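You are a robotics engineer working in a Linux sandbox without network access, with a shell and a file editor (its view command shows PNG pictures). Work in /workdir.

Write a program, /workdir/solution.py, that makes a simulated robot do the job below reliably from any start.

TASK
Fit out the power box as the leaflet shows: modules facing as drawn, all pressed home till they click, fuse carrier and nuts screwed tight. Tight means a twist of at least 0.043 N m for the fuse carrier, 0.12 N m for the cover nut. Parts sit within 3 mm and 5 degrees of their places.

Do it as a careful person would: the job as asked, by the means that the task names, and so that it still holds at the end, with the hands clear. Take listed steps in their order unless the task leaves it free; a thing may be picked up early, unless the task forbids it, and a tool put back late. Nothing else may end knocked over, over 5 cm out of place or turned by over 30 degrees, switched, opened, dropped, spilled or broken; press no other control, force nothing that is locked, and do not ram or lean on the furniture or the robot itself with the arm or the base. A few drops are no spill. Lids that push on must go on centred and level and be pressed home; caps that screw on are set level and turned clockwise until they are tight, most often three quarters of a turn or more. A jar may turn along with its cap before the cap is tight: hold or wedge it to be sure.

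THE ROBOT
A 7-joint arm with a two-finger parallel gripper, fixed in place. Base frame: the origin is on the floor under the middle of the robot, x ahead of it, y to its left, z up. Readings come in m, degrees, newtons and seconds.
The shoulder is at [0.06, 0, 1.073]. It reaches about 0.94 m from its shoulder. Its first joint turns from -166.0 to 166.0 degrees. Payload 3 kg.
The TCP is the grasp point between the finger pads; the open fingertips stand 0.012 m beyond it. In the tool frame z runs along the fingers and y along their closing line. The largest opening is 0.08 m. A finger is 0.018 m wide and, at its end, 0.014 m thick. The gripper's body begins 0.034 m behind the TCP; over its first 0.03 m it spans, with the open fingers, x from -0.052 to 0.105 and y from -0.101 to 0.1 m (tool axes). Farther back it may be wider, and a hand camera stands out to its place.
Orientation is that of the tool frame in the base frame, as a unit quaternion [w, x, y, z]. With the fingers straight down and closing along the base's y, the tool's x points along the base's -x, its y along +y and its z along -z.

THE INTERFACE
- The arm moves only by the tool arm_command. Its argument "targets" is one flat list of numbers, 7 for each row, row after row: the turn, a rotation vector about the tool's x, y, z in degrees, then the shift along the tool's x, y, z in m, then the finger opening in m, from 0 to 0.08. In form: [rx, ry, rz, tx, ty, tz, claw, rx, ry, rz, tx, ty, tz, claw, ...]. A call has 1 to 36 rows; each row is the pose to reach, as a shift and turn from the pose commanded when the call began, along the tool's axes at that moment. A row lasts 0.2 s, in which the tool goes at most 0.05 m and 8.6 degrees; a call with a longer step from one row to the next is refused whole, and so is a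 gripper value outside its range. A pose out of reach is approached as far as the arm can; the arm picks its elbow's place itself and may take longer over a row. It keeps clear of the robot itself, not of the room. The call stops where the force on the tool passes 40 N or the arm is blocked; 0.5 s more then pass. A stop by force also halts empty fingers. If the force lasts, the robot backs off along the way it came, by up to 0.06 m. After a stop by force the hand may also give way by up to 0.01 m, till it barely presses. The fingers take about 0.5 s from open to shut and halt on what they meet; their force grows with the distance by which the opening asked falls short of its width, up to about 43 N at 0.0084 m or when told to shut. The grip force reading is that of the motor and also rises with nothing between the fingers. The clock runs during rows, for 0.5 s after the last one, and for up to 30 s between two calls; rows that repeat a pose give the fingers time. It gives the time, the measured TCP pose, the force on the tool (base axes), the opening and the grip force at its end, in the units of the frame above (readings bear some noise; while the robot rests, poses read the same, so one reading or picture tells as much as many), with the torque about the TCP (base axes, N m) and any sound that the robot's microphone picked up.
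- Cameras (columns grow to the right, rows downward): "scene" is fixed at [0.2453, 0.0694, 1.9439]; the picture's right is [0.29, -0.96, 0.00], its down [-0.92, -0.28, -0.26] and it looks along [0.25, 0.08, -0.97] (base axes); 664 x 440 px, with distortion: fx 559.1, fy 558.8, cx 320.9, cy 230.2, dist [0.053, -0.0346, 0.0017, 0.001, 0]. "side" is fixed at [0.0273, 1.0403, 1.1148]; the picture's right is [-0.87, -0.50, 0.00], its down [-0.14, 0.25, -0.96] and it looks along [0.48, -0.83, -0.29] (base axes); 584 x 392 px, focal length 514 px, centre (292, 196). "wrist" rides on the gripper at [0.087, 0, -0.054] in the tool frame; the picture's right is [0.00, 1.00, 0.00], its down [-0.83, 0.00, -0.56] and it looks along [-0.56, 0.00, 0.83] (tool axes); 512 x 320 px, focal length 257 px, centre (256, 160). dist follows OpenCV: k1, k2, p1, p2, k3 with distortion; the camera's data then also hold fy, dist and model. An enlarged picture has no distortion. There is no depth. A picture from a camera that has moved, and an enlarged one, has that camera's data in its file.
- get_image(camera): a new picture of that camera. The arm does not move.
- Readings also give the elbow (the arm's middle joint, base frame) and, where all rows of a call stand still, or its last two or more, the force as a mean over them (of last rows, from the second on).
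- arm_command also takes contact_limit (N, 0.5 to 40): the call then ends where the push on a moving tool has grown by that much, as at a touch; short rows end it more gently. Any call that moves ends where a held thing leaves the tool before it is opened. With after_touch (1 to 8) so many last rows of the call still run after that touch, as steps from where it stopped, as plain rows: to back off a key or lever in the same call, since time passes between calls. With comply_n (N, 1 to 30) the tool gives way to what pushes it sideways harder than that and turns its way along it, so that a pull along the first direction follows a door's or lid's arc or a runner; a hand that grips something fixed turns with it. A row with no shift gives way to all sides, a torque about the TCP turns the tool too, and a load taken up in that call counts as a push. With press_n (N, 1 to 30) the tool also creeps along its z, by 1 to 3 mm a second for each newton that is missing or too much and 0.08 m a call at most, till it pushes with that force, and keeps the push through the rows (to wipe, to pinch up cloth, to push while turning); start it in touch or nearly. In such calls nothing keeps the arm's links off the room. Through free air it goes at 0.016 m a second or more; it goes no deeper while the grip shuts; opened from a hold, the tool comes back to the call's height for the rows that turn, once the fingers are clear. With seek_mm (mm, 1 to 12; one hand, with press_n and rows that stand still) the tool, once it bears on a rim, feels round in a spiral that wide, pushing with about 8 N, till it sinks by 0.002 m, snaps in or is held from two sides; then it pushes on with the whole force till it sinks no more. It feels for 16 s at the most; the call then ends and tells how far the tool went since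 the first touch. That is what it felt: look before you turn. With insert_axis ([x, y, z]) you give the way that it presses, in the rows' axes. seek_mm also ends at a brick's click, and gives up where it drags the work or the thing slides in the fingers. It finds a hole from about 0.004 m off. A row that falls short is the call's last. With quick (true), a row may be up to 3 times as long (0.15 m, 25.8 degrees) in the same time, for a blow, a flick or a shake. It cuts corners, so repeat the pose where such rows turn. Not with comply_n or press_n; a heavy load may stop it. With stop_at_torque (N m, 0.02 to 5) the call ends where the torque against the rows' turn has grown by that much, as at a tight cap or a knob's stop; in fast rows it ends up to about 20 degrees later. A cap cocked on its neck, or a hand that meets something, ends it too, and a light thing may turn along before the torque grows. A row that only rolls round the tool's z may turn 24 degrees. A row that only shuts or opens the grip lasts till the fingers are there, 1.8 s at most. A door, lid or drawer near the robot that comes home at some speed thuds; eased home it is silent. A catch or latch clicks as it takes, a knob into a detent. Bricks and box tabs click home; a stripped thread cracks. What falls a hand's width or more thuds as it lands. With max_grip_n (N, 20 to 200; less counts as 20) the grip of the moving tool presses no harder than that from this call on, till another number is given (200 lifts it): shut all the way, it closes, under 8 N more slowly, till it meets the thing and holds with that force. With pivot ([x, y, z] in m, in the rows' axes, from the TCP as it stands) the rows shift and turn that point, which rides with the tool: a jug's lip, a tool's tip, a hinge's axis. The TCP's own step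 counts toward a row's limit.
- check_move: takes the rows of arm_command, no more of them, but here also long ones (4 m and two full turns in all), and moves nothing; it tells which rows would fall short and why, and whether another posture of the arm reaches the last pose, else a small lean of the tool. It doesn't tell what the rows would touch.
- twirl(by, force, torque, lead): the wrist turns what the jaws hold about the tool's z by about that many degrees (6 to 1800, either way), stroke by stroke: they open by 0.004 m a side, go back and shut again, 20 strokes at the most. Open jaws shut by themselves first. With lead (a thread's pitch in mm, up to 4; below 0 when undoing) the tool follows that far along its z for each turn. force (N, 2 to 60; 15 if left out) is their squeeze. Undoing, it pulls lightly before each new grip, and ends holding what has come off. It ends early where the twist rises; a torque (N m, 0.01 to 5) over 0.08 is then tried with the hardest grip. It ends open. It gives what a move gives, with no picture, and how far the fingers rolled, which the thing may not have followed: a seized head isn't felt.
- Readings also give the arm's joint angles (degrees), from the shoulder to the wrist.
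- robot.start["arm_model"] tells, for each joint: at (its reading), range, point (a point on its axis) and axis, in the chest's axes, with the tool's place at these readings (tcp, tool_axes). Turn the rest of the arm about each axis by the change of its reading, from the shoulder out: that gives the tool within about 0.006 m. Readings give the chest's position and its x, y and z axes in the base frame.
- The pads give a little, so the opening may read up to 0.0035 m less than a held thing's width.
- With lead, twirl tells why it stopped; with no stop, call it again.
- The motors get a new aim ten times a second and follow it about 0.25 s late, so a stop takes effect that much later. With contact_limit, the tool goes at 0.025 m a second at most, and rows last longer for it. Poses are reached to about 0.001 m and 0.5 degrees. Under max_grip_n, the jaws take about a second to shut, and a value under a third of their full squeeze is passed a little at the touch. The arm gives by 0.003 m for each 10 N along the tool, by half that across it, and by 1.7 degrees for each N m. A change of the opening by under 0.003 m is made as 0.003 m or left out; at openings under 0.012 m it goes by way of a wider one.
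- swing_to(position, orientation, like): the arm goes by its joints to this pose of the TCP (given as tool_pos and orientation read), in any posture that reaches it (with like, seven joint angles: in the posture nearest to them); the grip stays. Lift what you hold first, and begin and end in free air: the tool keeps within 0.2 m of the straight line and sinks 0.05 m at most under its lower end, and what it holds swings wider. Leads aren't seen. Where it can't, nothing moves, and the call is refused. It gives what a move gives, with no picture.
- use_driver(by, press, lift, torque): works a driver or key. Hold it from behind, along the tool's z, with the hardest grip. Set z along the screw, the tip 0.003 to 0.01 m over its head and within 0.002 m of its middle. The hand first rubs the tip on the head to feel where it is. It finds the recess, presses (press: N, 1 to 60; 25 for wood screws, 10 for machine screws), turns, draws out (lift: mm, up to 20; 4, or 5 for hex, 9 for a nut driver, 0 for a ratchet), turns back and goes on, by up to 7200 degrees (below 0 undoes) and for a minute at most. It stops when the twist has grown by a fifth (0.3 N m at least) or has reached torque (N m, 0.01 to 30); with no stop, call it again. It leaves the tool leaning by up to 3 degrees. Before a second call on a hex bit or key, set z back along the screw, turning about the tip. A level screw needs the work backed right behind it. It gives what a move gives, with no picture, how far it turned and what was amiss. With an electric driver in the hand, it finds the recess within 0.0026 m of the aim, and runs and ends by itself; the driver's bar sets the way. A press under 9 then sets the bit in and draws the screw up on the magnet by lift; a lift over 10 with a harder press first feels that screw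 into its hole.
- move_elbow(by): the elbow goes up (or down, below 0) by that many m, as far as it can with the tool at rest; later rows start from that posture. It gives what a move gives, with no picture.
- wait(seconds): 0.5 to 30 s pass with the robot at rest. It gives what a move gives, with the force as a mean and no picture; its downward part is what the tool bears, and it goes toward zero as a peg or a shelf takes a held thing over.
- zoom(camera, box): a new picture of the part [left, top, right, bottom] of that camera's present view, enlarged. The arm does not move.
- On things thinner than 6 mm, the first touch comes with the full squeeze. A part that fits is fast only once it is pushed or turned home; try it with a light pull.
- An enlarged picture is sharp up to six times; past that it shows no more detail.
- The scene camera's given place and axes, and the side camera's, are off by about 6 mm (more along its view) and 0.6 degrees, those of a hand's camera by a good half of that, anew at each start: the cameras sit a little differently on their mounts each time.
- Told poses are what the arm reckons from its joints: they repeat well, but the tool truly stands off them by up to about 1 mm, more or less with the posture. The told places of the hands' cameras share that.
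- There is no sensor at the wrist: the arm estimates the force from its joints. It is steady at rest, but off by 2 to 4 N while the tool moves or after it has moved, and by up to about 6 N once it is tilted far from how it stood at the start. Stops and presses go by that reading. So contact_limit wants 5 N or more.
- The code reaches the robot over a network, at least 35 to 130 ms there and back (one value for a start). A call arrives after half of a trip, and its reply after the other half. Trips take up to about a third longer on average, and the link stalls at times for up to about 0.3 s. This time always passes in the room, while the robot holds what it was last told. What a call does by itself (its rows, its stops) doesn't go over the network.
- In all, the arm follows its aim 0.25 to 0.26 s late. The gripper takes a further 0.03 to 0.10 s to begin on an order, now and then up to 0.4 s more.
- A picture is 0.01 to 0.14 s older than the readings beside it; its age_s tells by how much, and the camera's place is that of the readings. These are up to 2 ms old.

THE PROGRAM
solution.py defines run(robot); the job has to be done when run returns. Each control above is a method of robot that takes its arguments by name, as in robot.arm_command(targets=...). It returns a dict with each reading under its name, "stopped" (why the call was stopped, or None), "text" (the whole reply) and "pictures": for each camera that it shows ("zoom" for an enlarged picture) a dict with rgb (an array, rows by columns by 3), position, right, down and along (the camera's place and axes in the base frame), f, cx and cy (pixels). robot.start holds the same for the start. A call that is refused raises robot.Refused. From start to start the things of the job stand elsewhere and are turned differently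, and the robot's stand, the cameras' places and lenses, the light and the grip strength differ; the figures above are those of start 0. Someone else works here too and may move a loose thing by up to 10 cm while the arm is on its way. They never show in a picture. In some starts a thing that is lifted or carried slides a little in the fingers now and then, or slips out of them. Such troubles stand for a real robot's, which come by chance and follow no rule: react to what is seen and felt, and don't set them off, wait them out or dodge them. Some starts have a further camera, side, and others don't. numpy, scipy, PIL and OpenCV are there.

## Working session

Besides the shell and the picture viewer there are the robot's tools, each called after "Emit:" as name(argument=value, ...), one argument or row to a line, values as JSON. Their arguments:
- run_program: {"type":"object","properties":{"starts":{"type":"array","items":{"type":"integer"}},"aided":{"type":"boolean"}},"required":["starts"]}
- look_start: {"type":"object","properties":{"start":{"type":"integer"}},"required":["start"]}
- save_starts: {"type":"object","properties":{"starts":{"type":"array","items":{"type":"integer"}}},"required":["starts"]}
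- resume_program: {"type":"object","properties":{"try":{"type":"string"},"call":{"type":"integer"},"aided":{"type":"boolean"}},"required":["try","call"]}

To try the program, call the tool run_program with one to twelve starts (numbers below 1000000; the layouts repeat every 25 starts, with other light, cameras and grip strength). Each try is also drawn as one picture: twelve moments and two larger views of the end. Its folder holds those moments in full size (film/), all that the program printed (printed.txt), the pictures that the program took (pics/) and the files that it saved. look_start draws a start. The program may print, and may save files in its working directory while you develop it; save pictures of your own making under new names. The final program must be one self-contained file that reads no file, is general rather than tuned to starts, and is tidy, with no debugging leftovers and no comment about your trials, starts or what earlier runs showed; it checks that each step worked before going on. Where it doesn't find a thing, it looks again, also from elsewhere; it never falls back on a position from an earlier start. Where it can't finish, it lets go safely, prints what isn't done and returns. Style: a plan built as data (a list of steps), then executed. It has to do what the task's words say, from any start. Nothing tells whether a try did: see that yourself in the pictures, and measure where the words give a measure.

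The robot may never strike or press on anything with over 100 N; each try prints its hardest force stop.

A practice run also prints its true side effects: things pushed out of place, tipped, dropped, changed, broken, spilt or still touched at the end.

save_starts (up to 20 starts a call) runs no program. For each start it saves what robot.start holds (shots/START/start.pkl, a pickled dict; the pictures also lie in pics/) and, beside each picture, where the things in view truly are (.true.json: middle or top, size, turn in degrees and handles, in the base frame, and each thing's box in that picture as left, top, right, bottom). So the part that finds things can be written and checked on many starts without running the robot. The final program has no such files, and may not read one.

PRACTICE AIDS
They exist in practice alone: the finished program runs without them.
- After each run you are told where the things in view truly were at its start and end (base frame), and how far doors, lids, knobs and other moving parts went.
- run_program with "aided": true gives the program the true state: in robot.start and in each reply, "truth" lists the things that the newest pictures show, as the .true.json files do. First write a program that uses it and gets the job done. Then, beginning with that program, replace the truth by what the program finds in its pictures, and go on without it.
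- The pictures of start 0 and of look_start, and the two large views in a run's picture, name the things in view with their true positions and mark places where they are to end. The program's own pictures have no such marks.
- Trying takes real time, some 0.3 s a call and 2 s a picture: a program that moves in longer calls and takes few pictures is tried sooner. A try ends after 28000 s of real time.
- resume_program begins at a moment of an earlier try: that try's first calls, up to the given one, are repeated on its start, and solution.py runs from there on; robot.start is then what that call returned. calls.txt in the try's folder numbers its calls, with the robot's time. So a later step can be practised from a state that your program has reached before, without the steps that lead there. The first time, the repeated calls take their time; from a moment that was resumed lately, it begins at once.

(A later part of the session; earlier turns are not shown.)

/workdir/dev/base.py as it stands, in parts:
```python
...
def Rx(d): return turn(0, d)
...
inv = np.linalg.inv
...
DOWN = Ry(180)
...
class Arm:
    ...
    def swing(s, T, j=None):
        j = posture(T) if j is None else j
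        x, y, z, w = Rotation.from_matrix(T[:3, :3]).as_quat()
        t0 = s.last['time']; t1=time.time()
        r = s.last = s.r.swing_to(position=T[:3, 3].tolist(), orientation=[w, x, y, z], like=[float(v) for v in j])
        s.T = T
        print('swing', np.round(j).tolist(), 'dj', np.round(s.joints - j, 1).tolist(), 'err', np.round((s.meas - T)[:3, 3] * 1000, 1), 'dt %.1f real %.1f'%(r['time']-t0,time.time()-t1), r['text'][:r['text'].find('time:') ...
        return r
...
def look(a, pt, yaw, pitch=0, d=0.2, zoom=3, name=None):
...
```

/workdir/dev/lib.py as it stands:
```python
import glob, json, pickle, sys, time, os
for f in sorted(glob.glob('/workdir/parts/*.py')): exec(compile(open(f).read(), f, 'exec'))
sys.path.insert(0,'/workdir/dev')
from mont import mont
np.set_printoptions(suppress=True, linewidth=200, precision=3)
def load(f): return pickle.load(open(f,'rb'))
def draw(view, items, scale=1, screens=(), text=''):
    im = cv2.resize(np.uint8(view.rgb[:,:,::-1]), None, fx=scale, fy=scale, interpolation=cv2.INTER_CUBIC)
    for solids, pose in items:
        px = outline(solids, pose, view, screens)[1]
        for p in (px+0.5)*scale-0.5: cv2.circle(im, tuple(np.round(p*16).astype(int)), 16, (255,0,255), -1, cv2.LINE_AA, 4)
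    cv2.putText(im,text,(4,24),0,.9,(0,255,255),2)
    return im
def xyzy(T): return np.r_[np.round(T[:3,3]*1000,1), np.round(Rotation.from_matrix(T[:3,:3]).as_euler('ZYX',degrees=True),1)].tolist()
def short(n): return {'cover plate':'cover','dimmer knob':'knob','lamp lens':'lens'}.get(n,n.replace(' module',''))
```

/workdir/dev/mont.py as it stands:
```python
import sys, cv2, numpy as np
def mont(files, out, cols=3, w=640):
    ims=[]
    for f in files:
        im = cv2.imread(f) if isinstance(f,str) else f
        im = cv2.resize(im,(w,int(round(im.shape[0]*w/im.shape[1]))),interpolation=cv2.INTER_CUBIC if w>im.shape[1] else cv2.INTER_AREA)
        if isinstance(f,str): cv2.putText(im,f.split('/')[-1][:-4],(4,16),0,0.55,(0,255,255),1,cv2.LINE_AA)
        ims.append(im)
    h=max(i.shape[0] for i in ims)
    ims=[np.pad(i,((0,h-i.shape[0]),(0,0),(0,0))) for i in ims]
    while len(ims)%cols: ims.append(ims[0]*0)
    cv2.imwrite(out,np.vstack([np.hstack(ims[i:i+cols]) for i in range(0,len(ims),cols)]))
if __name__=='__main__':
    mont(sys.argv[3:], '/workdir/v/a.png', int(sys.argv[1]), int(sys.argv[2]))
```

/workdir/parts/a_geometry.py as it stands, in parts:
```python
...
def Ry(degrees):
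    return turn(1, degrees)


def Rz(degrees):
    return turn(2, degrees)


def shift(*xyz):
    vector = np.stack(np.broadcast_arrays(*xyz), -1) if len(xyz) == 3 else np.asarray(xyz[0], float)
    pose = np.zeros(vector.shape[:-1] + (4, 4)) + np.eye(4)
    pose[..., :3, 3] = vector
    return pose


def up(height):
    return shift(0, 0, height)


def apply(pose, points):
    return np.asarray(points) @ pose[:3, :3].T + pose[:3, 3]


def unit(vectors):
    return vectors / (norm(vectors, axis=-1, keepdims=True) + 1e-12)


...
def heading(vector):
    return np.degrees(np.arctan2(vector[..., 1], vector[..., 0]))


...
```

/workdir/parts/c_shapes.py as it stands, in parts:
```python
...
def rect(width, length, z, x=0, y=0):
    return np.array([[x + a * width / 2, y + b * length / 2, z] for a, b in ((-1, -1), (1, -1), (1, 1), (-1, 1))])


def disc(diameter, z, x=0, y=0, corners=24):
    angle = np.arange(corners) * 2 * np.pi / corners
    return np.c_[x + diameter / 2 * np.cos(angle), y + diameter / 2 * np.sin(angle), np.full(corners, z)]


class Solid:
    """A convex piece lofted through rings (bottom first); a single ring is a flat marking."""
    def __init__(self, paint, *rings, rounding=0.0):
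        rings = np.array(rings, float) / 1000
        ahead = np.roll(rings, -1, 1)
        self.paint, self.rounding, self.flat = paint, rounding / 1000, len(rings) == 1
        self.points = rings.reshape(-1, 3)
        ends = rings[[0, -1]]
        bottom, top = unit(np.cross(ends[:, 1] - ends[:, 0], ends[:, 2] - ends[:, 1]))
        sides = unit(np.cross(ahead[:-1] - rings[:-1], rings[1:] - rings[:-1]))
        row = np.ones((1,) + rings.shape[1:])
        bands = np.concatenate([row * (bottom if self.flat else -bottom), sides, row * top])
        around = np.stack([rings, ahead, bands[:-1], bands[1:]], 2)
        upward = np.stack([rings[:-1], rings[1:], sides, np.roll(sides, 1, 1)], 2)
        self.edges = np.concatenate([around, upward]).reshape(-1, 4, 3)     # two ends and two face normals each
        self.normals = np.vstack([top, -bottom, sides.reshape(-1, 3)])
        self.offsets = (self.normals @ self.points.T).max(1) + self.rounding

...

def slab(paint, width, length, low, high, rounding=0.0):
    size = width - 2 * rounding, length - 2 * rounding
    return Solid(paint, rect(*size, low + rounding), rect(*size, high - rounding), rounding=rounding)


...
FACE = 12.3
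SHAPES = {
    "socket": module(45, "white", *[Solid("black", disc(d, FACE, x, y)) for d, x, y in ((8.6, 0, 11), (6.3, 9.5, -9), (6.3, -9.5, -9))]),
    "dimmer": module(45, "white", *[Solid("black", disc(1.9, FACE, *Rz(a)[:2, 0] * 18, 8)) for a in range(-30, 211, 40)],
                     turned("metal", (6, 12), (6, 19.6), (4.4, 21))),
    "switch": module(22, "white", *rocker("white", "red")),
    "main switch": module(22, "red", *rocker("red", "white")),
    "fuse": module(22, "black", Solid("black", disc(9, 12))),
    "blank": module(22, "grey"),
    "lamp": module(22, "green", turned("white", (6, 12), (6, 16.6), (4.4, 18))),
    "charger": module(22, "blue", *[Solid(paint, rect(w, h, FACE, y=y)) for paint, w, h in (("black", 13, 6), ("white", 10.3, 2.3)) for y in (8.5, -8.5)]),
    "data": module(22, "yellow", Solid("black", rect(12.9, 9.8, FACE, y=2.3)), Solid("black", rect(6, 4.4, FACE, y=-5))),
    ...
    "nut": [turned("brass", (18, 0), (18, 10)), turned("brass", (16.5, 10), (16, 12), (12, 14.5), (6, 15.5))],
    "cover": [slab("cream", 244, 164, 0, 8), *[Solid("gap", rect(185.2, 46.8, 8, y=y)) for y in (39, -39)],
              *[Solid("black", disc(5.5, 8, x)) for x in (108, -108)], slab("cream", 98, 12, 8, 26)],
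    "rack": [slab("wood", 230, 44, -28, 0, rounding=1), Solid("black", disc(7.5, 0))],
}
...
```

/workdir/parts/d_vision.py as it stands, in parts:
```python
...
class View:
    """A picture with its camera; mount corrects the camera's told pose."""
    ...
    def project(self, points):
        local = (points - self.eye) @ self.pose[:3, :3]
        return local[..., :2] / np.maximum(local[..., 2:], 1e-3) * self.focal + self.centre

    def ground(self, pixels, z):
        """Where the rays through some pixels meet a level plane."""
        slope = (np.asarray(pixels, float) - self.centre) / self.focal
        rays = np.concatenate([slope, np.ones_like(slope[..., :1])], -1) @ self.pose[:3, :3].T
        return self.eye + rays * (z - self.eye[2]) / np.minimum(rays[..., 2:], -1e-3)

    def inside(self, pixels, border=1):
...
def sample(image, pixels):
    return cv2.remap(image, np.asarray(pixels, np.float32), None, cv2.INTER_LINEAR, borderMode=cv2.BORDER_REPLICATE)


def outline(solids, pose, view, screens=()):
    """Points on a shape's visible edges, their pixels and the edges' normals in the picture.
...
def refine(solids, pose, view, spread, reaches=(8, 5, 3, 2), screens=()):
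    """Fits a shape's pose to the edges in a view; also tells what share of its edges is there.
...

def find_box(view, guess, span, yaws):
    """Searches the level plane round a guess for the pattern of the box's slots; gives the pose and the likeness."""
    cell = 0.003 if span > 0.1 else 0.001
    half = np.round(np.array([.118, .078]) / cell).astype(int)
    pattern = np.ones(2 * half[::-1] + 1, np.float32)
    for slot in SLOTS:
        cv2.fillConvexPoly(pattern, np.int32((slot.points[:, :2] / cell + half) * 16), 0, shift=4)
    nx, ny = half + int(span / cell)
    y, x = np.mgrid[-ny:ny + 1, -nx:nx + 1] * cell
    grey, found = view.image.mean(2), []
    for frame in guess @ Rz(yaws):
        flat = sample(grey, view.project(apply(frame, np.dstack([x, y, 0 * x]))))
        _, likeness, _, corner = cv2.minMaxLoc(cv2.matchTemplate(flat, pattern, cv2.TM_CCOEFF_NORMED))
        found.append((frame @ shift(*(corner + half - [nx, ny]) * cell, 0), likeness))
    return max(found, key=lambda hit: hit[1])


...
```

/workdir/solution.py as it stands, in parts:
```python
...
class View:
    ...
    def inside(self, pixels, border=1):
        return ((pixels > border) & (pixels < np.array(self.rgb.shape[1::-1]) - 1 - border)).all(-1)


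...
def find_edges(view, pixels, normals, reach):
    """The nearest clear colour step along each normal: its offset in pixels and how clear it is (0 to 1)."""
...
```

View /workdir/v/a.png

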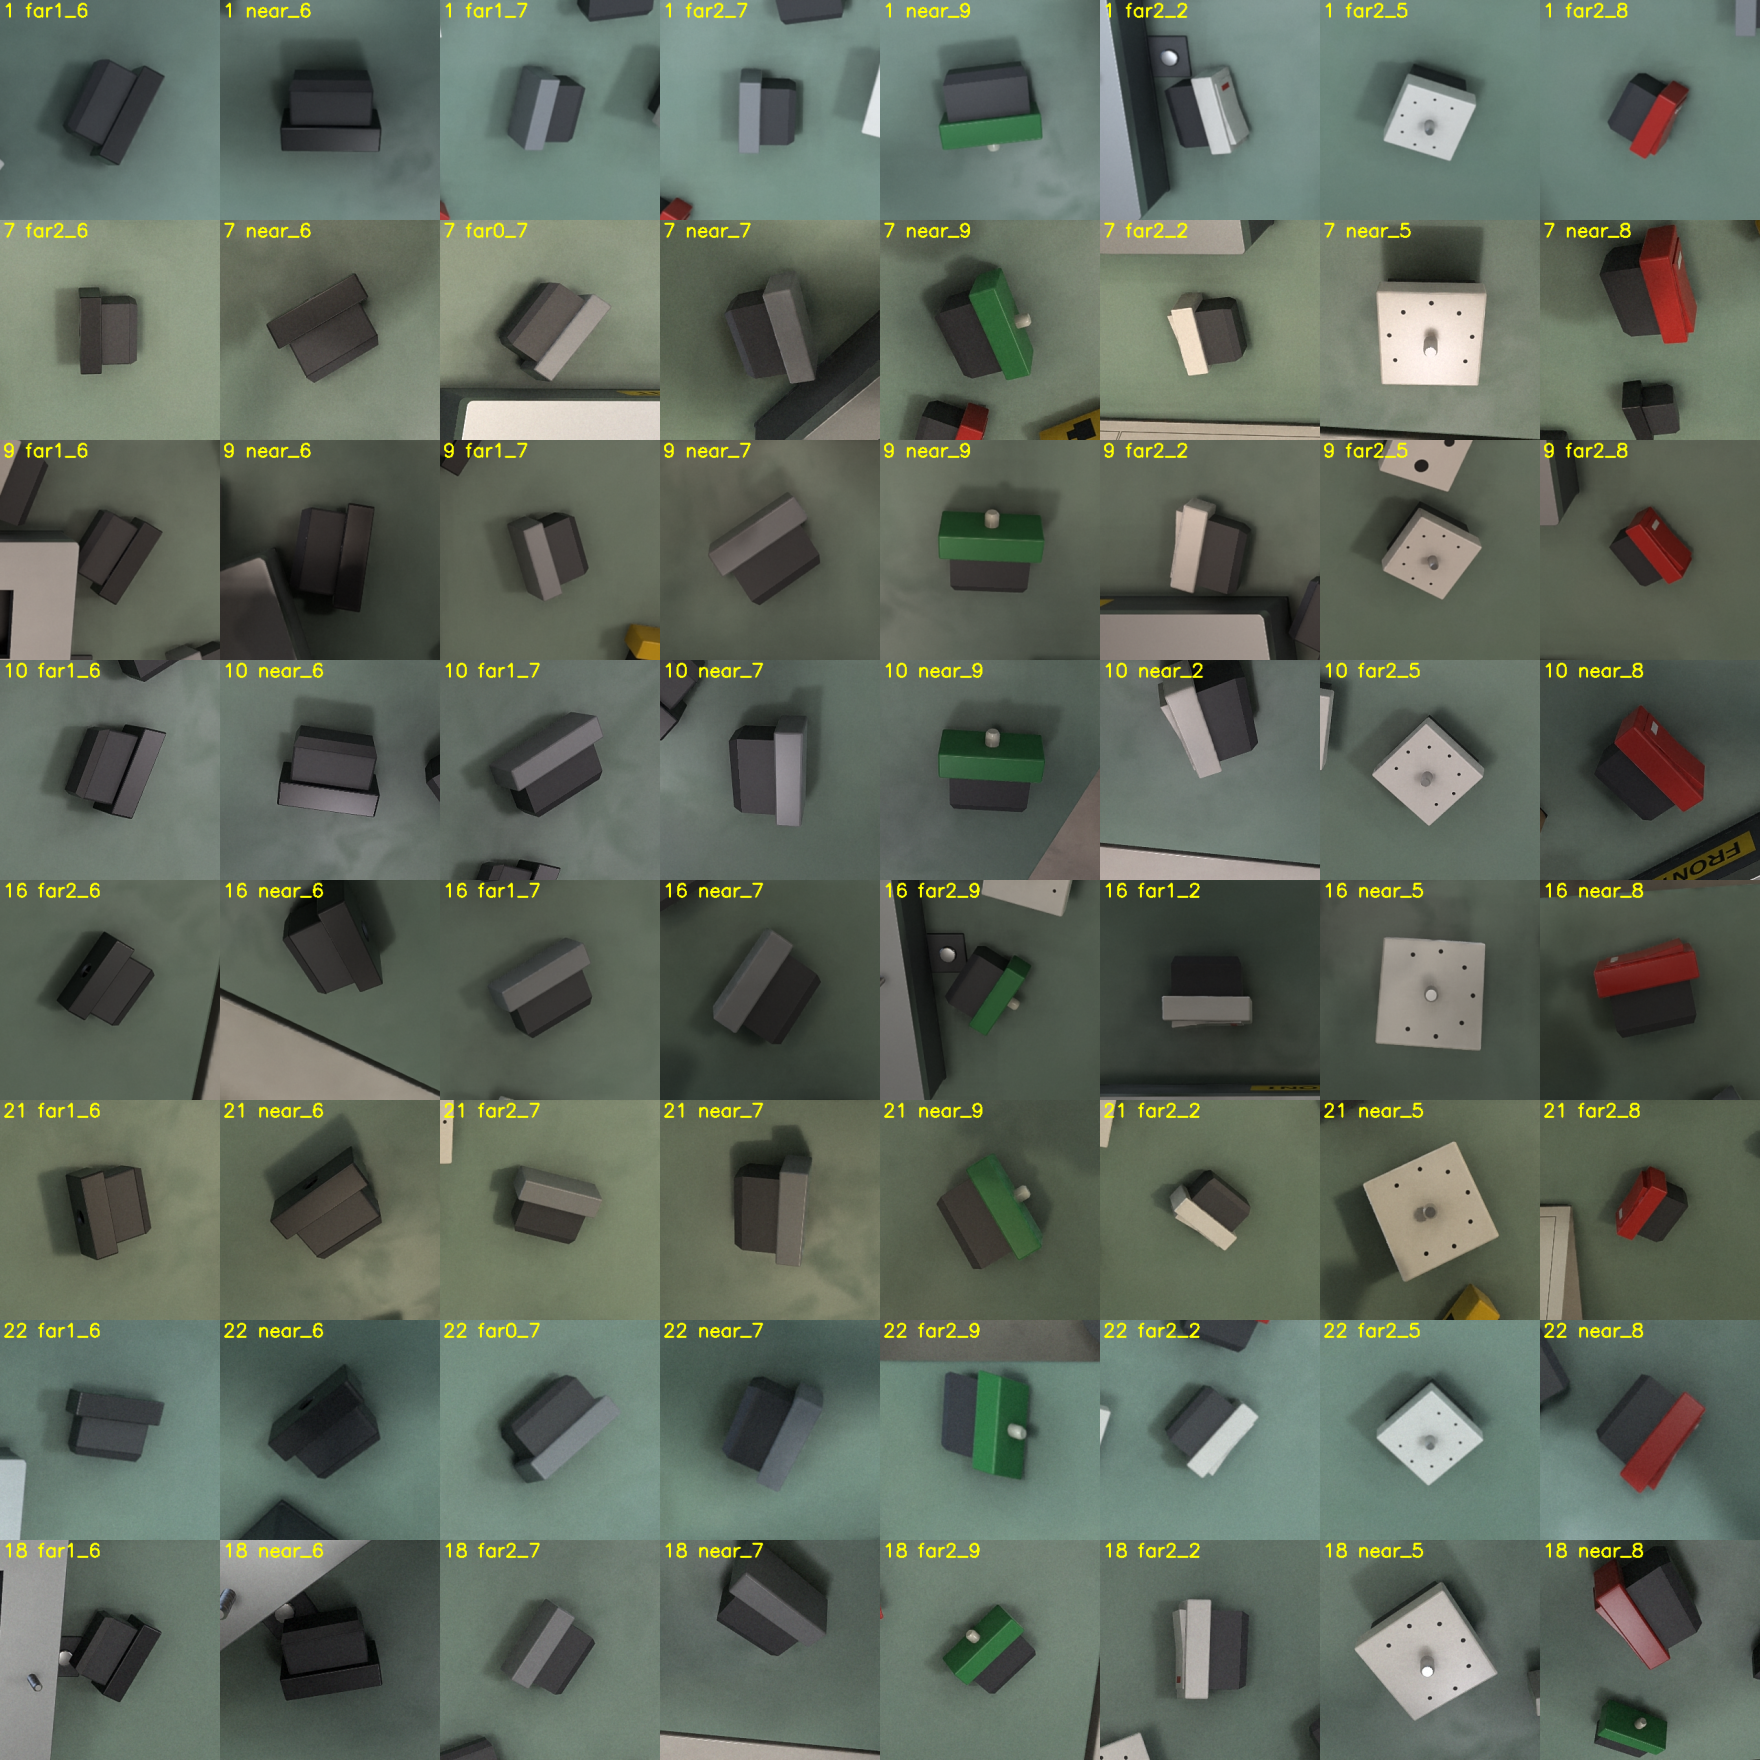

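```bash
cd /workdir; python3 - <<'EOF'
s=open('parts/c_shapes.py').read()
old=s[s.index("        self.normals = np.vstack"):s.index("def slab")]
new='''        walls = unit(np.cross(ahead - rings, top)) if self.flat else sides
        self.normals = np.vstack([top, -bottom, walls.reshape(-1, 3)])
        self.offsets = (self.normals @ self.points.T).max(1) + self.rounding + 1e-5

    def distance(self, eye, rays, shrink=0.0):
        """After how many of their lengths some rays from the eye meet the piece (infinite where they miss it)."""
        rate = rays @ self.normals.T
        share = (self.offsets - shrink - self.normals @ eye) / np.where(abs(rate) < 1e-12, 1e-12, rate)
        enter, leave = np.where(rate < 0, share, 0).max(1), np.where(rate >= 0, share, np.inf).min(1)
        return np.where(enter < leave, enter, np.inf)

    def hides(self, eye, points):
        return self.distance(eye, points - eye, 0.0004) < 1


'''
s=s.replace(old,new)
s=s.replace('''Solid(paint, rect(w, h, FACE, y=y)) for paint, w, h in (("black", 13, 6), ("white", 10.3, 2.3)) for y in (8.5, -8.5)]''','''Solid(paint, rect(w, h, z, y=y)) for y in (8.5, -8.5)
                                    for paint, w, h, z in (("black", 13, 6, FACE), ("white", 10.3, 2.3, FACE + .1))]''')
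s=s.replace('disc(9, 12))','disc(9, 12.1))').replace("rect(185.2, 46.8, 8, y=y)","rect(185.2, 46.8, 8.05, y=y)").replace("disc(5.5, 8, x)","disc(5.5, 8.05, x)").replace("disc(7.5, 0)","disc(7.5, 0.05)")
open('parts/c_shapes.py','w').write(s)
s=open('parts/d_vision.py').read()
s=s.replace('''    def ground(self, pixels, z):
        """Where the rays through some pixels meet a level plane."""
        slope = (np.asarray(pixels, float) - self.centre) / self.focal
        rays = np.concatenate([slope, np.ones_like(slope[..., :1])], -1) @ self.pose[:3, :3].T
        return self.eye + rays * (z - self.eye[2]) / np.minimum(rays[..., 2:], -1e-3)
''','''    def rays(self, pixels):
        slope = (pixels - self.centre) / self.focal
        return np.concatenate([slope, np.ones_like(slope[..., :1])], -1) @ self.pose[:3, :3].T
''')
s=s.replace('''def find_box(''','''def edge_maps(view, slack):
    """For each of eight directions, how clear an edge lies within some pixels of each place."""
    dy, dx = np.gradient(view.image, axis=(0, 1))
    xx, xy, yy = (dx * dx).sum(2), (dx * dy).sum(2), (dy * dy).sum(2)
    size = 2 * int(np.ceil(slack)) + 1
    maps = []
    for angle in np.arange(8) * np.pi / 4:
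        power = np.maximum((xx - yy) * np.cos(angle) + 2 * xy * np.sin(angle) - 0.3 * (xx + yy), 0)
        near = cv2.dilate(np.float32(power / (power + 0.06)), cv2.getStructuringElement(cv2.MORPH_ELLIPSE, (size, size)))
        maps.append(np.pad(cv2.blur(near, (size, size))[1:-1, 1:-1], 1, constant_values=0.35))
    return np.array(maps)


def search(solids, turns, spots, view, maps, screens=()):
    """Tries a shape in each of some turns at each of some spots; gives a (score, pose) for each turn, best first."""
    middle, corner = spots.mean(0), np.array(maps.shape[:0:-1])[:, None, None] - 1
    local = np.float32((spots - middle) @ view.pose[:3, :3]).T[:, :, None]
    hits = []
    for pose in shift(middle) @ turns:
        points, _, normals = outline(solids, pose, view, screens)
        skip = len(points) // 60 + 1
        seen = local + np.float32(apply(inv(view.pose) @ pose, points[::skip])).T[:, None]
        column, row = np.clip(np.int32(seen[:2] / seen[2] * view.focal + view.centre[:, None, None] + 0.5), 0, corner)
        scores = (maps[np.int32(np.round(heading(normals[::skip]) / 22.5)) % 8, row, column] - 0.4).sum(1) * skip
        hits.append((scores.max(), shift(spots[scores.argmax()] - middle) @ pose))
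    return sorted(hits, key=lambda hit: -hit[0])


def paints(solids, pose, view, pixels):
    """Which of a shape's pieces shows at each pixel (-1 for none)."""
    eye, rays = apply(inv(pose), view.eye), view.rays(pixels) @ pose[:3, :3]
    return np.argmin([np.full(len(rays), 1e3)] + [solid.distance(eye, rays) for solid in solids], 0) - 1


def find_box(''')
open('parts/d_vision.py','w').write(s)
EOF
cat > dev/r1.py <<'EOF'
exec(open('/workdir/dev/lib.py').read())
def lying(solids,R):
    low=min((apply(R,s.points)[:,2].min()-s.rounding) for s in solids); return up(-low)@R
def grid(c,span,step):
    a=np.arange(-span,span+1e-9,step); return np.array([[x,y,0] for x in a for y in a])+c
rows=[]; ims=[]; data=[]
for s in (1,7,9,10,16,21,22,18):
    L=load(f'runs/011_start{s}/log.pkl'); tz=L['B'][2,3]-.045
    for k in L:
        if not k.startswith(('far','near')): continue
        t=L['truth'][int(k.split('_')[1])]; kind=short(t['name'])
        if kind in('cover',): continue
        v=View(L[k],L['mount']); c=np.array(t['centre']); S=SHAPES[kind]; t0=time.time()
        mm=v.focal/norm(c-v.eye)/1000; maps=edge_maps(v,1.5*mm)
        R=lying(S,Ry(t['tilt'])); z=tz+(.028 if kind in('knob','lens') else 0)
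        best=[]
        for fl in ((0,180) if t['tilt'] else (0,)):
            hits=search(S,Rz(np.arange(0,360,10))@R@Rz(fl),grid([c[0],c[1],z],.016,.002),v,maps)
            for sc,T in hits[:2]:
                T,q=refine(S,T,v,[.003,.003,.001,.05,.05,.1],[r*mm for r in (3,2,1.2)]+[2]); best.append((q,sc,T))
        q,sc,T=max(best,key=lambda b:b[0])
        P=np.vstack([x.points for x in S]); mid=apply(T,(P.min(0)+P.max(0))/2)
        e=(mid-c)*1000; data.append((s,k,kind,T,q,e))
        if q<.6 or norm(e)>2.5: print(s,k,kind,round(q,2),round(sc),e.round(1),'%.2f'%(time.time()-t0)); ims.append(draw(v,[(S,T)],text=f'{s} {k}'))
pickle.dump(data,open('dev/truthfits.pkl','wb')); print(len(data),np.percentile([d[4] for d in data],[5,25,50]),np.percentile([norm(d[5]) for d in data],[50,90,99]))
mont(ims[:20],'v/a.png',5,380)
EOF
time python3 dev/r1.py
```

```text
1 far0_14 knob 0.4 43 [-1.4  0.8  1. ] 0.10
1 far0_15 lens 0.61 13 [-2.2 -0.1  1.5] 0.07
1 far1_2 switch 0.7 64 [-2.1 -0.2  1.4] 0.16
1 far1_3 socket 0.95 69 [-2.2 -0.7  1. ] 0.11
1 far1_4 switch 0.71 63 [-2.5 -0.5  1.5] 0.20
1 far1_14 knob 0.64 48 [-1.9 -1.6  1. ] 0.11
1 far1_15 lens 0.77 15 [-2.  -1.1  1.6] 0.07
7 far0_14 knob 0.55 47 [-0.3 -0.3  0.2] 0.09
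7 far2_2 switch 0.75 60 [ 2.7 -1.3  0.8] 0.17
9 far0_14 knob 0.52 40 [-0.5  0.9 -0. ] 0.10
9 near_14 knob 0.33 38 [-2.5  5.7  0. ] 0.11
16 far0_2 switch 0.79 68 [-2.5  1.  -0.5] 0.16
16 far0_14 knob 0.54 43 [-1.2  1.  -0.9] 0.08
16 far1_2 switch 0.72 24 [-2.8  0.2 -0.3] 0.17
16 far1_4 switch 0.88 72 [-2.5  0.6 -0.6] 0.17
16 far1_10 charger 0.66 44 [-2.7  0.6 -0.7] 0.17
16 far1_13 data 0.93 58 [-2.5  0.6 -1. ] 0.14
21 far0_14 knob 0.54 43 [ 0.5 -0.6 -0.6] 0.08
21 far1_14 knob 0.46 45 [ 3.3 -2.6 -0.5] 0.10
21 far1_15 lens 0.85 15 [ 2.3 -1.6 -0.1] 0.07
22 far0_7 blank 0.58 68 [-1.2  1.4  0.6] 0.11
22 far0_14 knob 0.35 40 [0.3 2.  0.7] 0.07
18 far0_14 knob 0.59 45 [ 0.8 -0.1  1.6] 0.09
18 far1_1 socket 0.96 105 [1.6 1.2 1.5] 0.12
18 far1_5 dimmer 0.91 113 [1.6 0.6 1.9] 0.13
18 near_15 lens 0.84 15 [1.5 0.4 2. ] 0.08
245 [0.626 0.764 0.852] [1.469 2.348 3.036]
real	0m37.046s
user	0m36.529s
sys	0m0.225s
```

View /workdir/v/a.png

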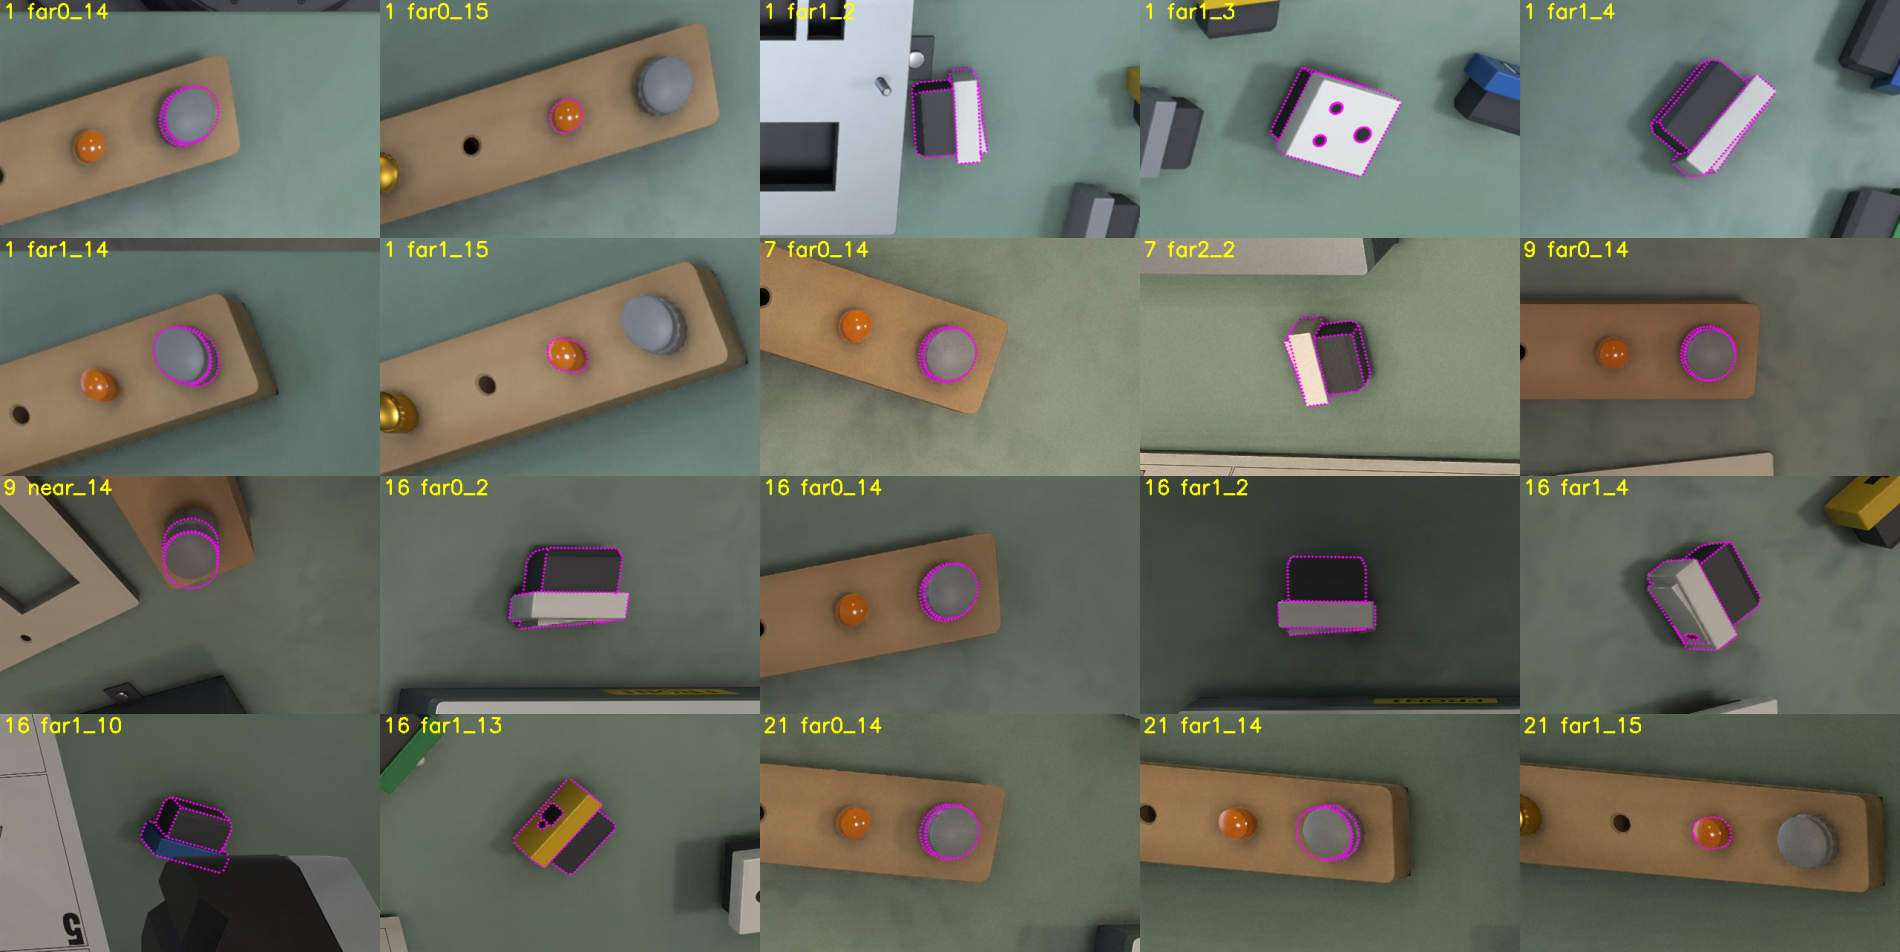

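```bash
cd /workdir; cat > dev/r2.py <<'EOF'
exec(open('/workdir/dev/lib.py').read())
from collections import defaultdict
D=load('dev/truthfits.pkl'); Ls={}; st=defaultdict(list); tab=[]
for s,k,kind,T,q,e in D:
    if s not in Ls: Ls[s]=load(f'runs/011_start{s}/log.pkl')
    L=Ls[s]; v=View(L[k],L['mount']); S=SHAPES[kind]
    px=v.project(apply(T,np.vstack([x.points for x in S]))); lo,hi=px.min(0)-20,px.max(0)+20
    g=np.mgrid[lo[1]:hi[1]:2,lo[0]:hi[0]:2][::-1].transpose(1,2,0); P=g.reshape(-1,2)
    lab=paints(S,T,v,P).reshape(g.shape[:2]); col=np.log(sample(v.rgb,g)+8)
    ref=np.median(col[lab<0],0)
    if kind not in('knob','lens'): tab.append(ref)
    for i,x in enumerate(S):
        m=lab==i
        if m.sum()>8 and kind not in('knob','lens'): st[(x.paint,kind if x.flat or i>1 else '',min(i,3))].append(np.median(col[m],0)-ref)
        if m.sum()>8 and kind in('knob','lens'): st[(x.paint,kind,i)].append(np.median(col[m],0)-ref); st[('wood-raw','',0)].append(ref)
M=np.array([[1/3,1/3,1/3],[-.5,1,-.5],[.5,0,-.5]])
print('table',np.percentile(np.array(tab)@M.T,[0,10,50,90,100],axis=0).T.round(2).tolist())
for k in sorted(st):
    a=np.array(st[k])@M.T; print(k,len(a),np.percentile(a,[0,10,50,90,100],axis=0).T.round(2).tolist())
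EOF
python3 dev/r2.py
```

```text
table [[4.0, 4.4, 4.62, 4.87, 4.97], [0.04, 0.08, 0.11, 0.14, 0.15], [-0.07, -0.06, 0.01, 0.05, 0.08]]
('black', '', 1) 22 [[-0.84, -0.72, -0.51, -0.21, 0.1], [-0.11, -0.11, -0.1, -0.09, -0.03], [-0.02, 0.01, 0.02, 0.02, 0.03]]
('black', 'charger', 2) 16 [[-1.4, -1.38, -0.93, -0.65, -0.5], [-0.11, -0.1, -0.06, -0.02, -0.01], [-0.23, -0.16, -0.12, -0.09, -0.06]]
('black', 'charger', 3) 16 [[-1.43, -1.38, -0.95, -0.68, -0.43], [-0.12, -0.1, -0.07, -0.0, 0.0], [-0.26, -0.16, -0.14, -0.1, -0.08]]
('black', 'data', 2) 22 [[-1.63, -1.5, -1.37, -1.06, -0.4], [-0.06, -0.06, -0.03, 0.01, 0.17], [-0.05, -0.03, 0.02, 0.06, 0.34]]
('black', 'data', 3) 20 [[-1.71, -1.52, -1.39, -1.19, -0.92], [-0.08, -0.04, 0.03, 0.13, 0.22], [0.01, 0.06, 0.13, 0.34, 0.46]]
('black', 'dimmer', 3) 3 [[-0.64, -0.64, -0.62, -0.54, -0.53], [-0.13, -0.13, -0.11, -0.09, -0.09], [0.02, 0.03, 0.03, 0.04, 0.05]]
('black', 'fuse', 2) 9 [[-1.54, -1.5, -1.22, -0.81, -0.68], [-0.12, -0.07, 0.0, 0.04, 0.05], [-0.08, -0.07, -0.03, -0.02, -0.02]]
('black', 'socket', 2) 27 [[-0.93, -0.83, -0.69, -0.6, -0.59], [-0.16, -0.13, -0.11, -0.1, -0.05], [-0.02, 0.02, 0.02, 0.03, 0.03]]
('black', 'socket', 3) 54 [[-0.88, -0.81, -0.69, -0.61, -0.55], [-0.15, -0.13, -0.11, -0.1, -0.05], [-0.03, 0.02, 0.02, 0.04, 0.04]]
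('blue', '', 1) 24 [[-0.52, -0.4, -0.22, -0.06, 0.14], [-0.19, -0.16, -0.13, -0.09, -0.05], [-0.48, -0.47, -0.41, -0.23, -0.17]]
('body', '', 0) 196 [[-1.41, -1.08, -0.47, -0.34, -0.2], [-0.14, -0.13, -0.11, -0.03, 0.02], [-0.07, -0.02, 0.01, 0.02, 0.04]]
('green', '', 1) 19 [[-0.57, -0.39, -0.22, 0.02, 0.11], [0.12, 0.19, 0.32, 0.43, 0.46], [-0.07, -0.06, -0.04, -0.01, 0.01]]
('grey', '', 1) 21 [[-0.57, -0.24, 0.11, 0.24, 0.34], [-0.12, -0.12, -0.1, -0.08, -0.03], [-0.02, -0.01, 0.0, 0.01, 0.02]]
('grey', 'knob', 0) 18 [[-0.6, -0.41, -0.28, -0.08, 0.17], [-0.14, -0.06, -0.04, -0.03, -0.02], [-0.25, -0.23, -0.18, -0.14, -0.13]]
('grey', 'knob', 1) 18 [[0.05, 0.06, 0.08, 0.12, 0.16], [-0.12, -0.05, -0.04, -0.04, -0.03], [-0.26, -0.25, -0.25, -0.22, -0.13]]
('metal', 'dimmer', 3) 15 [[0.09, 0.12, 0.19, 0.49, 0.61], [-0.12, -0.11, -0.1, -0.08, -0.08], [0.02, 0.03, 0.04, 0.05, 0.05]]
('orange', 'lens', 0) 19 [[-0.36, -0.36, -0.33, -0.24, -0.19], [0.13, 0.14, 0.19, 0.21, 0.22], [0.52, 0.52, 0.58, 0.61, 0.61]]
('red', '', 1) 18 [[-0.44, -0.44, -0.35, 0.06, 0.22], [-0.66, -0.66, -0.59, -0.39, -0.28], [0.19, 0.34, 0.57, 0.64, 0.65]]
('red', 'main switch', 2) 18 [[-0.77, -0.74, -0.28, -0.11, 0.01], [-0.57, -0.54, -0.36, -0.27, -0.13], [0.11, 0.27, 0.36, 0.56, 0.58]]
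('red', 'switch', 3) 11 [[-0.89, -0.8, -0.53, -0.42, -0.4], [-0.48, -0.41, -0.31, -0.28, -0.28], [0.3, 0.32, 0.34, 0.46, 0.51]]
('white', '', 1) 74 [[0.42, 0.51, 0.58, 0.67, 0.75], [-0.12, -0.12, -0.1, -0.09, -0.05], [0.0, 0.03, 0.04, 0.05, 0.06]]
('white', 'charger', 3) 26 [[-0.14, -0.07, 0.07, 0.25, 0.35], [-0.1, -0.09, -0.07, -0.07, -0.04], [-0.04, -0.01, 0.01, 0.03, 0.03]]
('white', 'lamp', 2) 19 [[0.07, 0.17, 0.25, 0.39, 0.41], [-0.07, -0.07, -0.05, -0.04, -0.04], [0.01, 0.04, 0.06, 0.07, 0.07]]
('white', 'main switch', 3) 7 [[-0.15, -0.01, 0.19, 0.46, 0.49], [-0.25, -0.17, -0.1, -0.08, -0.07], [-0.01, 0.01, 0.03, 0.12, 0.23]]
('white', 'switch', 2) 32 [[-0.14, 0.01, 0.26, 0.46, 0.65], [-0.11, -0.09, -0.08, -0.05, -0.0], [-0.0, 0.0, 0.03, 0.04, 0.05]]
('wood-raw', '', 0) 55 [[4.33, 4.46, 4.62, 4.83, 4.96], [0.01, 0.02, 0.04, 0.06, 0.11], [0.18, 0.2, 0.27, 0.3, 0.31]]
('yellow', '', 1) 30 [[-0.48, -0.4, -0.07, 0.19, 0.32], [0.09, 0.21, 0.3, 0.42, 0.46], [0.37, 0.51, 0.62, 0.75, 0.8]]
```

```bash
cd /workdir; cat > dev/r3.py <<'EOF'
exec(open('/workdir/dev/lib.py').read())
from scipy.optimize import minimize
def board(W,Ln,lean,z0=2):
    r=rect(W,Ln,0,y=Ln/2); return [Solid('white',apply(Rx(lean),r)+[0,0,z0])]
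ims=[]
for s in (7,9,10,16,22):
    L=load(f'runs/011_start{s}/log.pkl'); B=L['B']; vs=[View(L[f'wide{k}'],L['mount']) for k in range(3)]
    v=vs[1]; maps=edge_maps(v,2.5); spots=apply(B,[[x,y,-.045] for x in np.arange(-.15,.15,.006) for y in np.arange(.09,.26,.006)])
    h=max((search(board(430,300,ln),Rz(heading(B[:,0])+np.arange(-20,21,2)),spots,v,maps)[0] for ln in (55,60,65)),key=lambda h:h[0]); T=h[1]
    p=np.array([430,300,60,0,0,0.])
    def pts(p,uv): return apply(T@shift(p[3]/1e3,p[4]/1e3,0)@Rz(p[5]),(apply(Rx(p[2]),np.c_[uv[:,0]*p[0],uv[:,1]*p[1],uv[:,0]*0])+[0,0,2])/1e3)
    a=np.linspace(.03,.97,40); uv=np.vstack([np.c_[a-.5,a*0],np.c_[a-.5,a*0+1],np.c_[a*0-.5,a],np.c_[a*0+.5,a]]); du=np.repeat([[1e-3,0],[0,1e-3]],80,0)
    for reach in (10,6,4,3,2):
        obs=[]
        for v in vs:
            px=v.project(pts(p,uv)); n=unit(v.project(pts(p,uv+du))-px)[:,::-1]*[1,-1]; off,c=find_edges(v,px,n,reach); obs.append((px+n*off[:,None],n,c*v.inside(px,3)))
        p=least_squares(lambda p:np.concatenate([((v.project(pts(p,uv))-q)*n).sum(1)*c for v,(q,n,c) in zip(vs,obs)]),p,loss='cauchy',f_scale=reach/4).x
    T=T@shift(p[3]/1e3,p[4]/1e3,0)@Rz(p[5]); print(s,p[:3],xyzy(inv(B)@T))
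    if s in(10,16): ims+=[draw(v,[(board(*p[:3]),T)],1.3) for v in vs]
mont(ims,'v/a.png',3,660)
EOF
python3 dev/r3.py
cat dev/base.py > solution.py; cat >> solution.py <<'EOF'
def run(robot):
    a = Arm(robot)
    a.swing(shift(.4,0,1.05)@DOWN)
    for nm,c,z in (('knob',[.441,-.129,.776],5),('lens',[.423,-.171,.774],6),('nut',[.371,-.295,.776],5)):
        for k,(yaw,pitch) in enumerate([(-20,-35),(160,-20),(70,34)]):
            pt=np.array(c)+[-.003,.0,0]
            look(a,pt,yaw,pitch,.17,z-1,f'{nm}{k}')
EOF
```

```text
7 [411.516 464.86  239.465] [-14.0, 218.8, -45.0, -1.4, 0.1, -0.1]
9 [-8.584e+02  3.309e+09  2.407e+02] [-32677.3, 1906.6, -55.7, -2.9, -0.0, -0.0]
10 [    24001.411 -44673244.919        61.003] [6859.3, -528.2, -55.0, -6.1, 0.1, 0.0]
16 [420.933 296.862  60.481] [37.9, 141.6, -45.0, 4.7, 0.0, 0.1]
22 [409.401 -23.972 -56.321] [22.6, 214.8, -45.0, -5.8, -0.0, 0.0]
```

View /workdir/v/a.png

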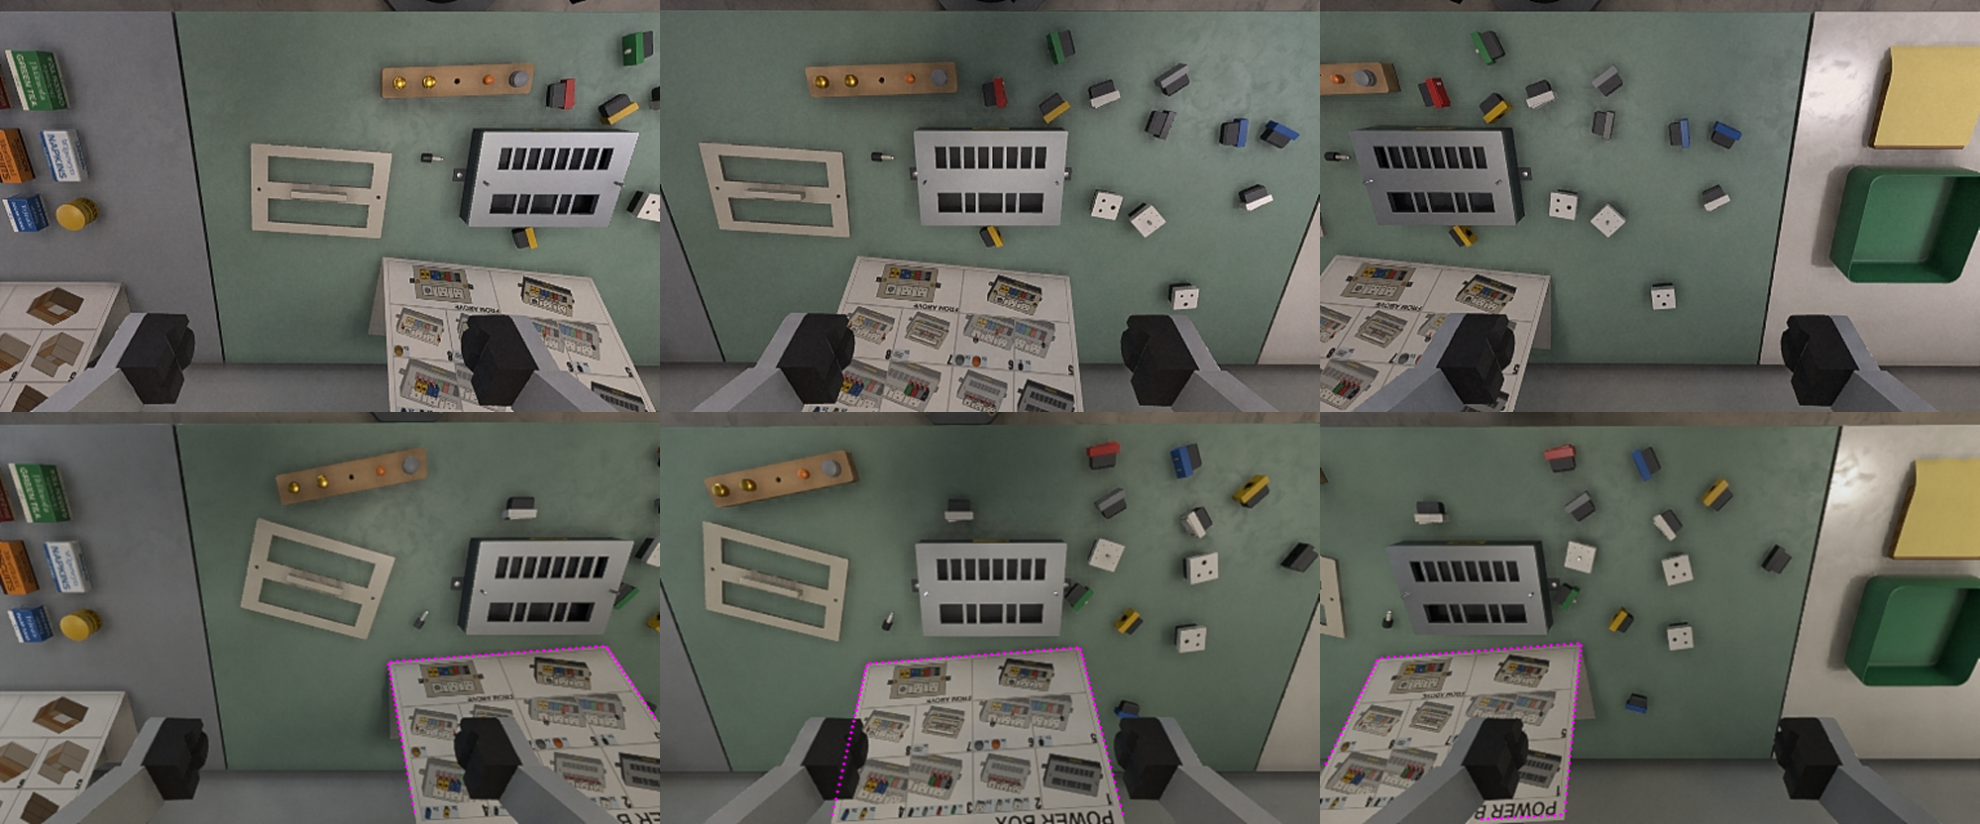

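Emit:
run_program(
  starts=[0],
)

```text
start 0: the program ran to its end; ended at 69 s after 37 calls; force stops 0; side effects: none; picture: runs/012_start0/film.png
truly, at the start (base frame, m): cover plate middle [0.726, -0.257, 0.753], turned -70.0 degrees; socket module middle [0.352, 0.405, 0.756], turned 13.0 degrees; switch module middle [0.624, 0.351, 0.75], turned 65.0 degrees; socket module middle [0.396, 0.306, 0.756], turned 17.0 degrees; switch module middle [0.664, 0.512, 0.75], turned 39.0 degrees; dimmer module middle [0.498, 0.424, 0.76], turned -27.0 degrees; fuse module middle [0.631, 0.26, 0.751], turned 90.0 degrees; blank module middle [0.401, 0.034, 0.75], turned -12.0 degrees; main switch module middle [0.333, 0.564, 0.75], turned 72.0 degrees; lamp module middle [0.411, 0.612, 0.751], turned 23.0 degrees; charger module middle [0.609, 0.433, 0.75], turned -114.0 degrees; charger module middle [0.814, 0.406, 0.75], turned 42.0 degrees; data module middle [0.426, 0.528, 0.75], turned -60.0 degrees; data module middle [0.349, 0.494, 0.75], turned -104.0 degrees; dimmer knob middle [0.441, -0.129, 0.776], turned 157.0 degrees; lamp lens middle [0.423, -0.171, 0.774], turned 157.0 degrees
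truly, at the end (base frame, m): cover plate middle [0.726, -0.257, 0.753], turned -70.0 degrees; socket module middle [0.352, 0.405, 0.756], turned 13.0 degrees; switch module middle [0.624, 0.351, 0.75], turned 65.0 degrees; socket module middle [0.396, 0.306, 0.756], turned 17.0 degrees; switch module middle [0.664, 0.512, 0.75], turned 39.0 degrees; dimmer module middle [0.498, 0.424, 0.76], turned -27.0 degrees; fuse module middle [0.631, 0.26, 0.751], turned 90.0 degrees; blank module middle [0.401, 0.034, 0.75], turned -12.0 degrees; main switch module middle [0.333, 0.564, 0.75], turned 72.0 degrees; lamp module middle [0.411, 0.612, 0.751], turned 23.0 degrees; charger module middle [0.609, 0.433, 0.75], turned -114.0 degrees; charger module middle [0.814, 0.406, 0.75], turned 42.0 degrees; data module middle [0.426, 0.528, 0.75], turned -60.0 degrees; data module middle [0.349, 0.494, 0.75], turned -104.0 degrees; dimmer knob middle [0.441, -0.129, 0.776], turned 157.0 degrees; lamp lens middle [0.423, -0.171, 0.774], turned 157.0 degrees
swing [1.0, -37.0, -1.0, 156.0, -1.0, 60.0, 0.0] dj [-0.1, -0.1, -0.0, 0.0, 0.1, 0.0, -0.1] err [ 0.  -0.3  0.2] dt 2.7 real 1.8 
swing [31.0, -30.0, -27.0, 168.0, 100.0, -27.0, -85.0] dj [-0.8, 0.2, 0.7, -0.2, 0.6, 0.3, -0.4] err [-0.1 -0.2 -0.2] dt 3.6 real 2.2 
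swing [-45.0, -1.0, 26.0, 131.0, 1.0, 70.0, -180.0] dj [6.7, -0.1, -6.9, 0.1, 0.2, -0.0, -0.2] err [-0.5 -0.4  0. ] dt 3.6 real 2.2 
swing [-5.0, -10.0, 5.0, 146.0, -36.0, 62.0, -49.0] dj [-1.0, 0.1, 1.0, -0.1, 0.3, 0.0, -0.3] err [ 0.1 -0.3 -0.2] dt 3.9 real 2.3 
swing [27.0, -34.0, -33.0, 167.0, 102.0, -26.0, -98.0] dj [-3.8, 1.3, 3.4, -0.3, 2.6, 2.2, -1.8] err [-1.1 -0.2 -0.4] dt 4.1 real 2.6 
swing [-58.0, -1.0, 34.0, 131.0, -1.0, 70.0, -184.0] dj [8.2, 0.0, -8.4, 0.0, 0.1, -0.0, -0.2] err [-0.2 -0.2  0.4] dt 3.4 real 2.3 
swing [-7.0, -13.0, -1.0, 149.0, -39.0, 60.0, -52.0] dj [0.0, -0.0, 0.0, -0.0, 0.2, -0.0, -0.1] err [0.3 0.5 0.1] dt 3.9 real 2.8 
swing [16.0, -34.0, -57.0, 150.0, 138.0, -21.0, -169.0] dj [1.6, -2.2, -0.0, 1.2, -6.2, -1.4, 7.0] err [-0.4  0.5  0.1] dt 4.8 real 2.9 
swing [-74.0, 3.0, 35.0, 127.0, -9.0, 70.0, -194.0] dj [0.8, -0.1, -0.9, -0.0, 0.1, -0.0, -0.1] err [ 0.2 -0.   0.6] dt 4.1 real 2.6 
swing [-20.0, -16.0, -8.0, 153.0, -50.0, 50.0, -62.0] dj [-0.2, 0.2, 0.3, -0.2, 0.2, 0.1, 0.0] err [ 0.7  0.3 -0.5] dt 3.9 real 2.4
```

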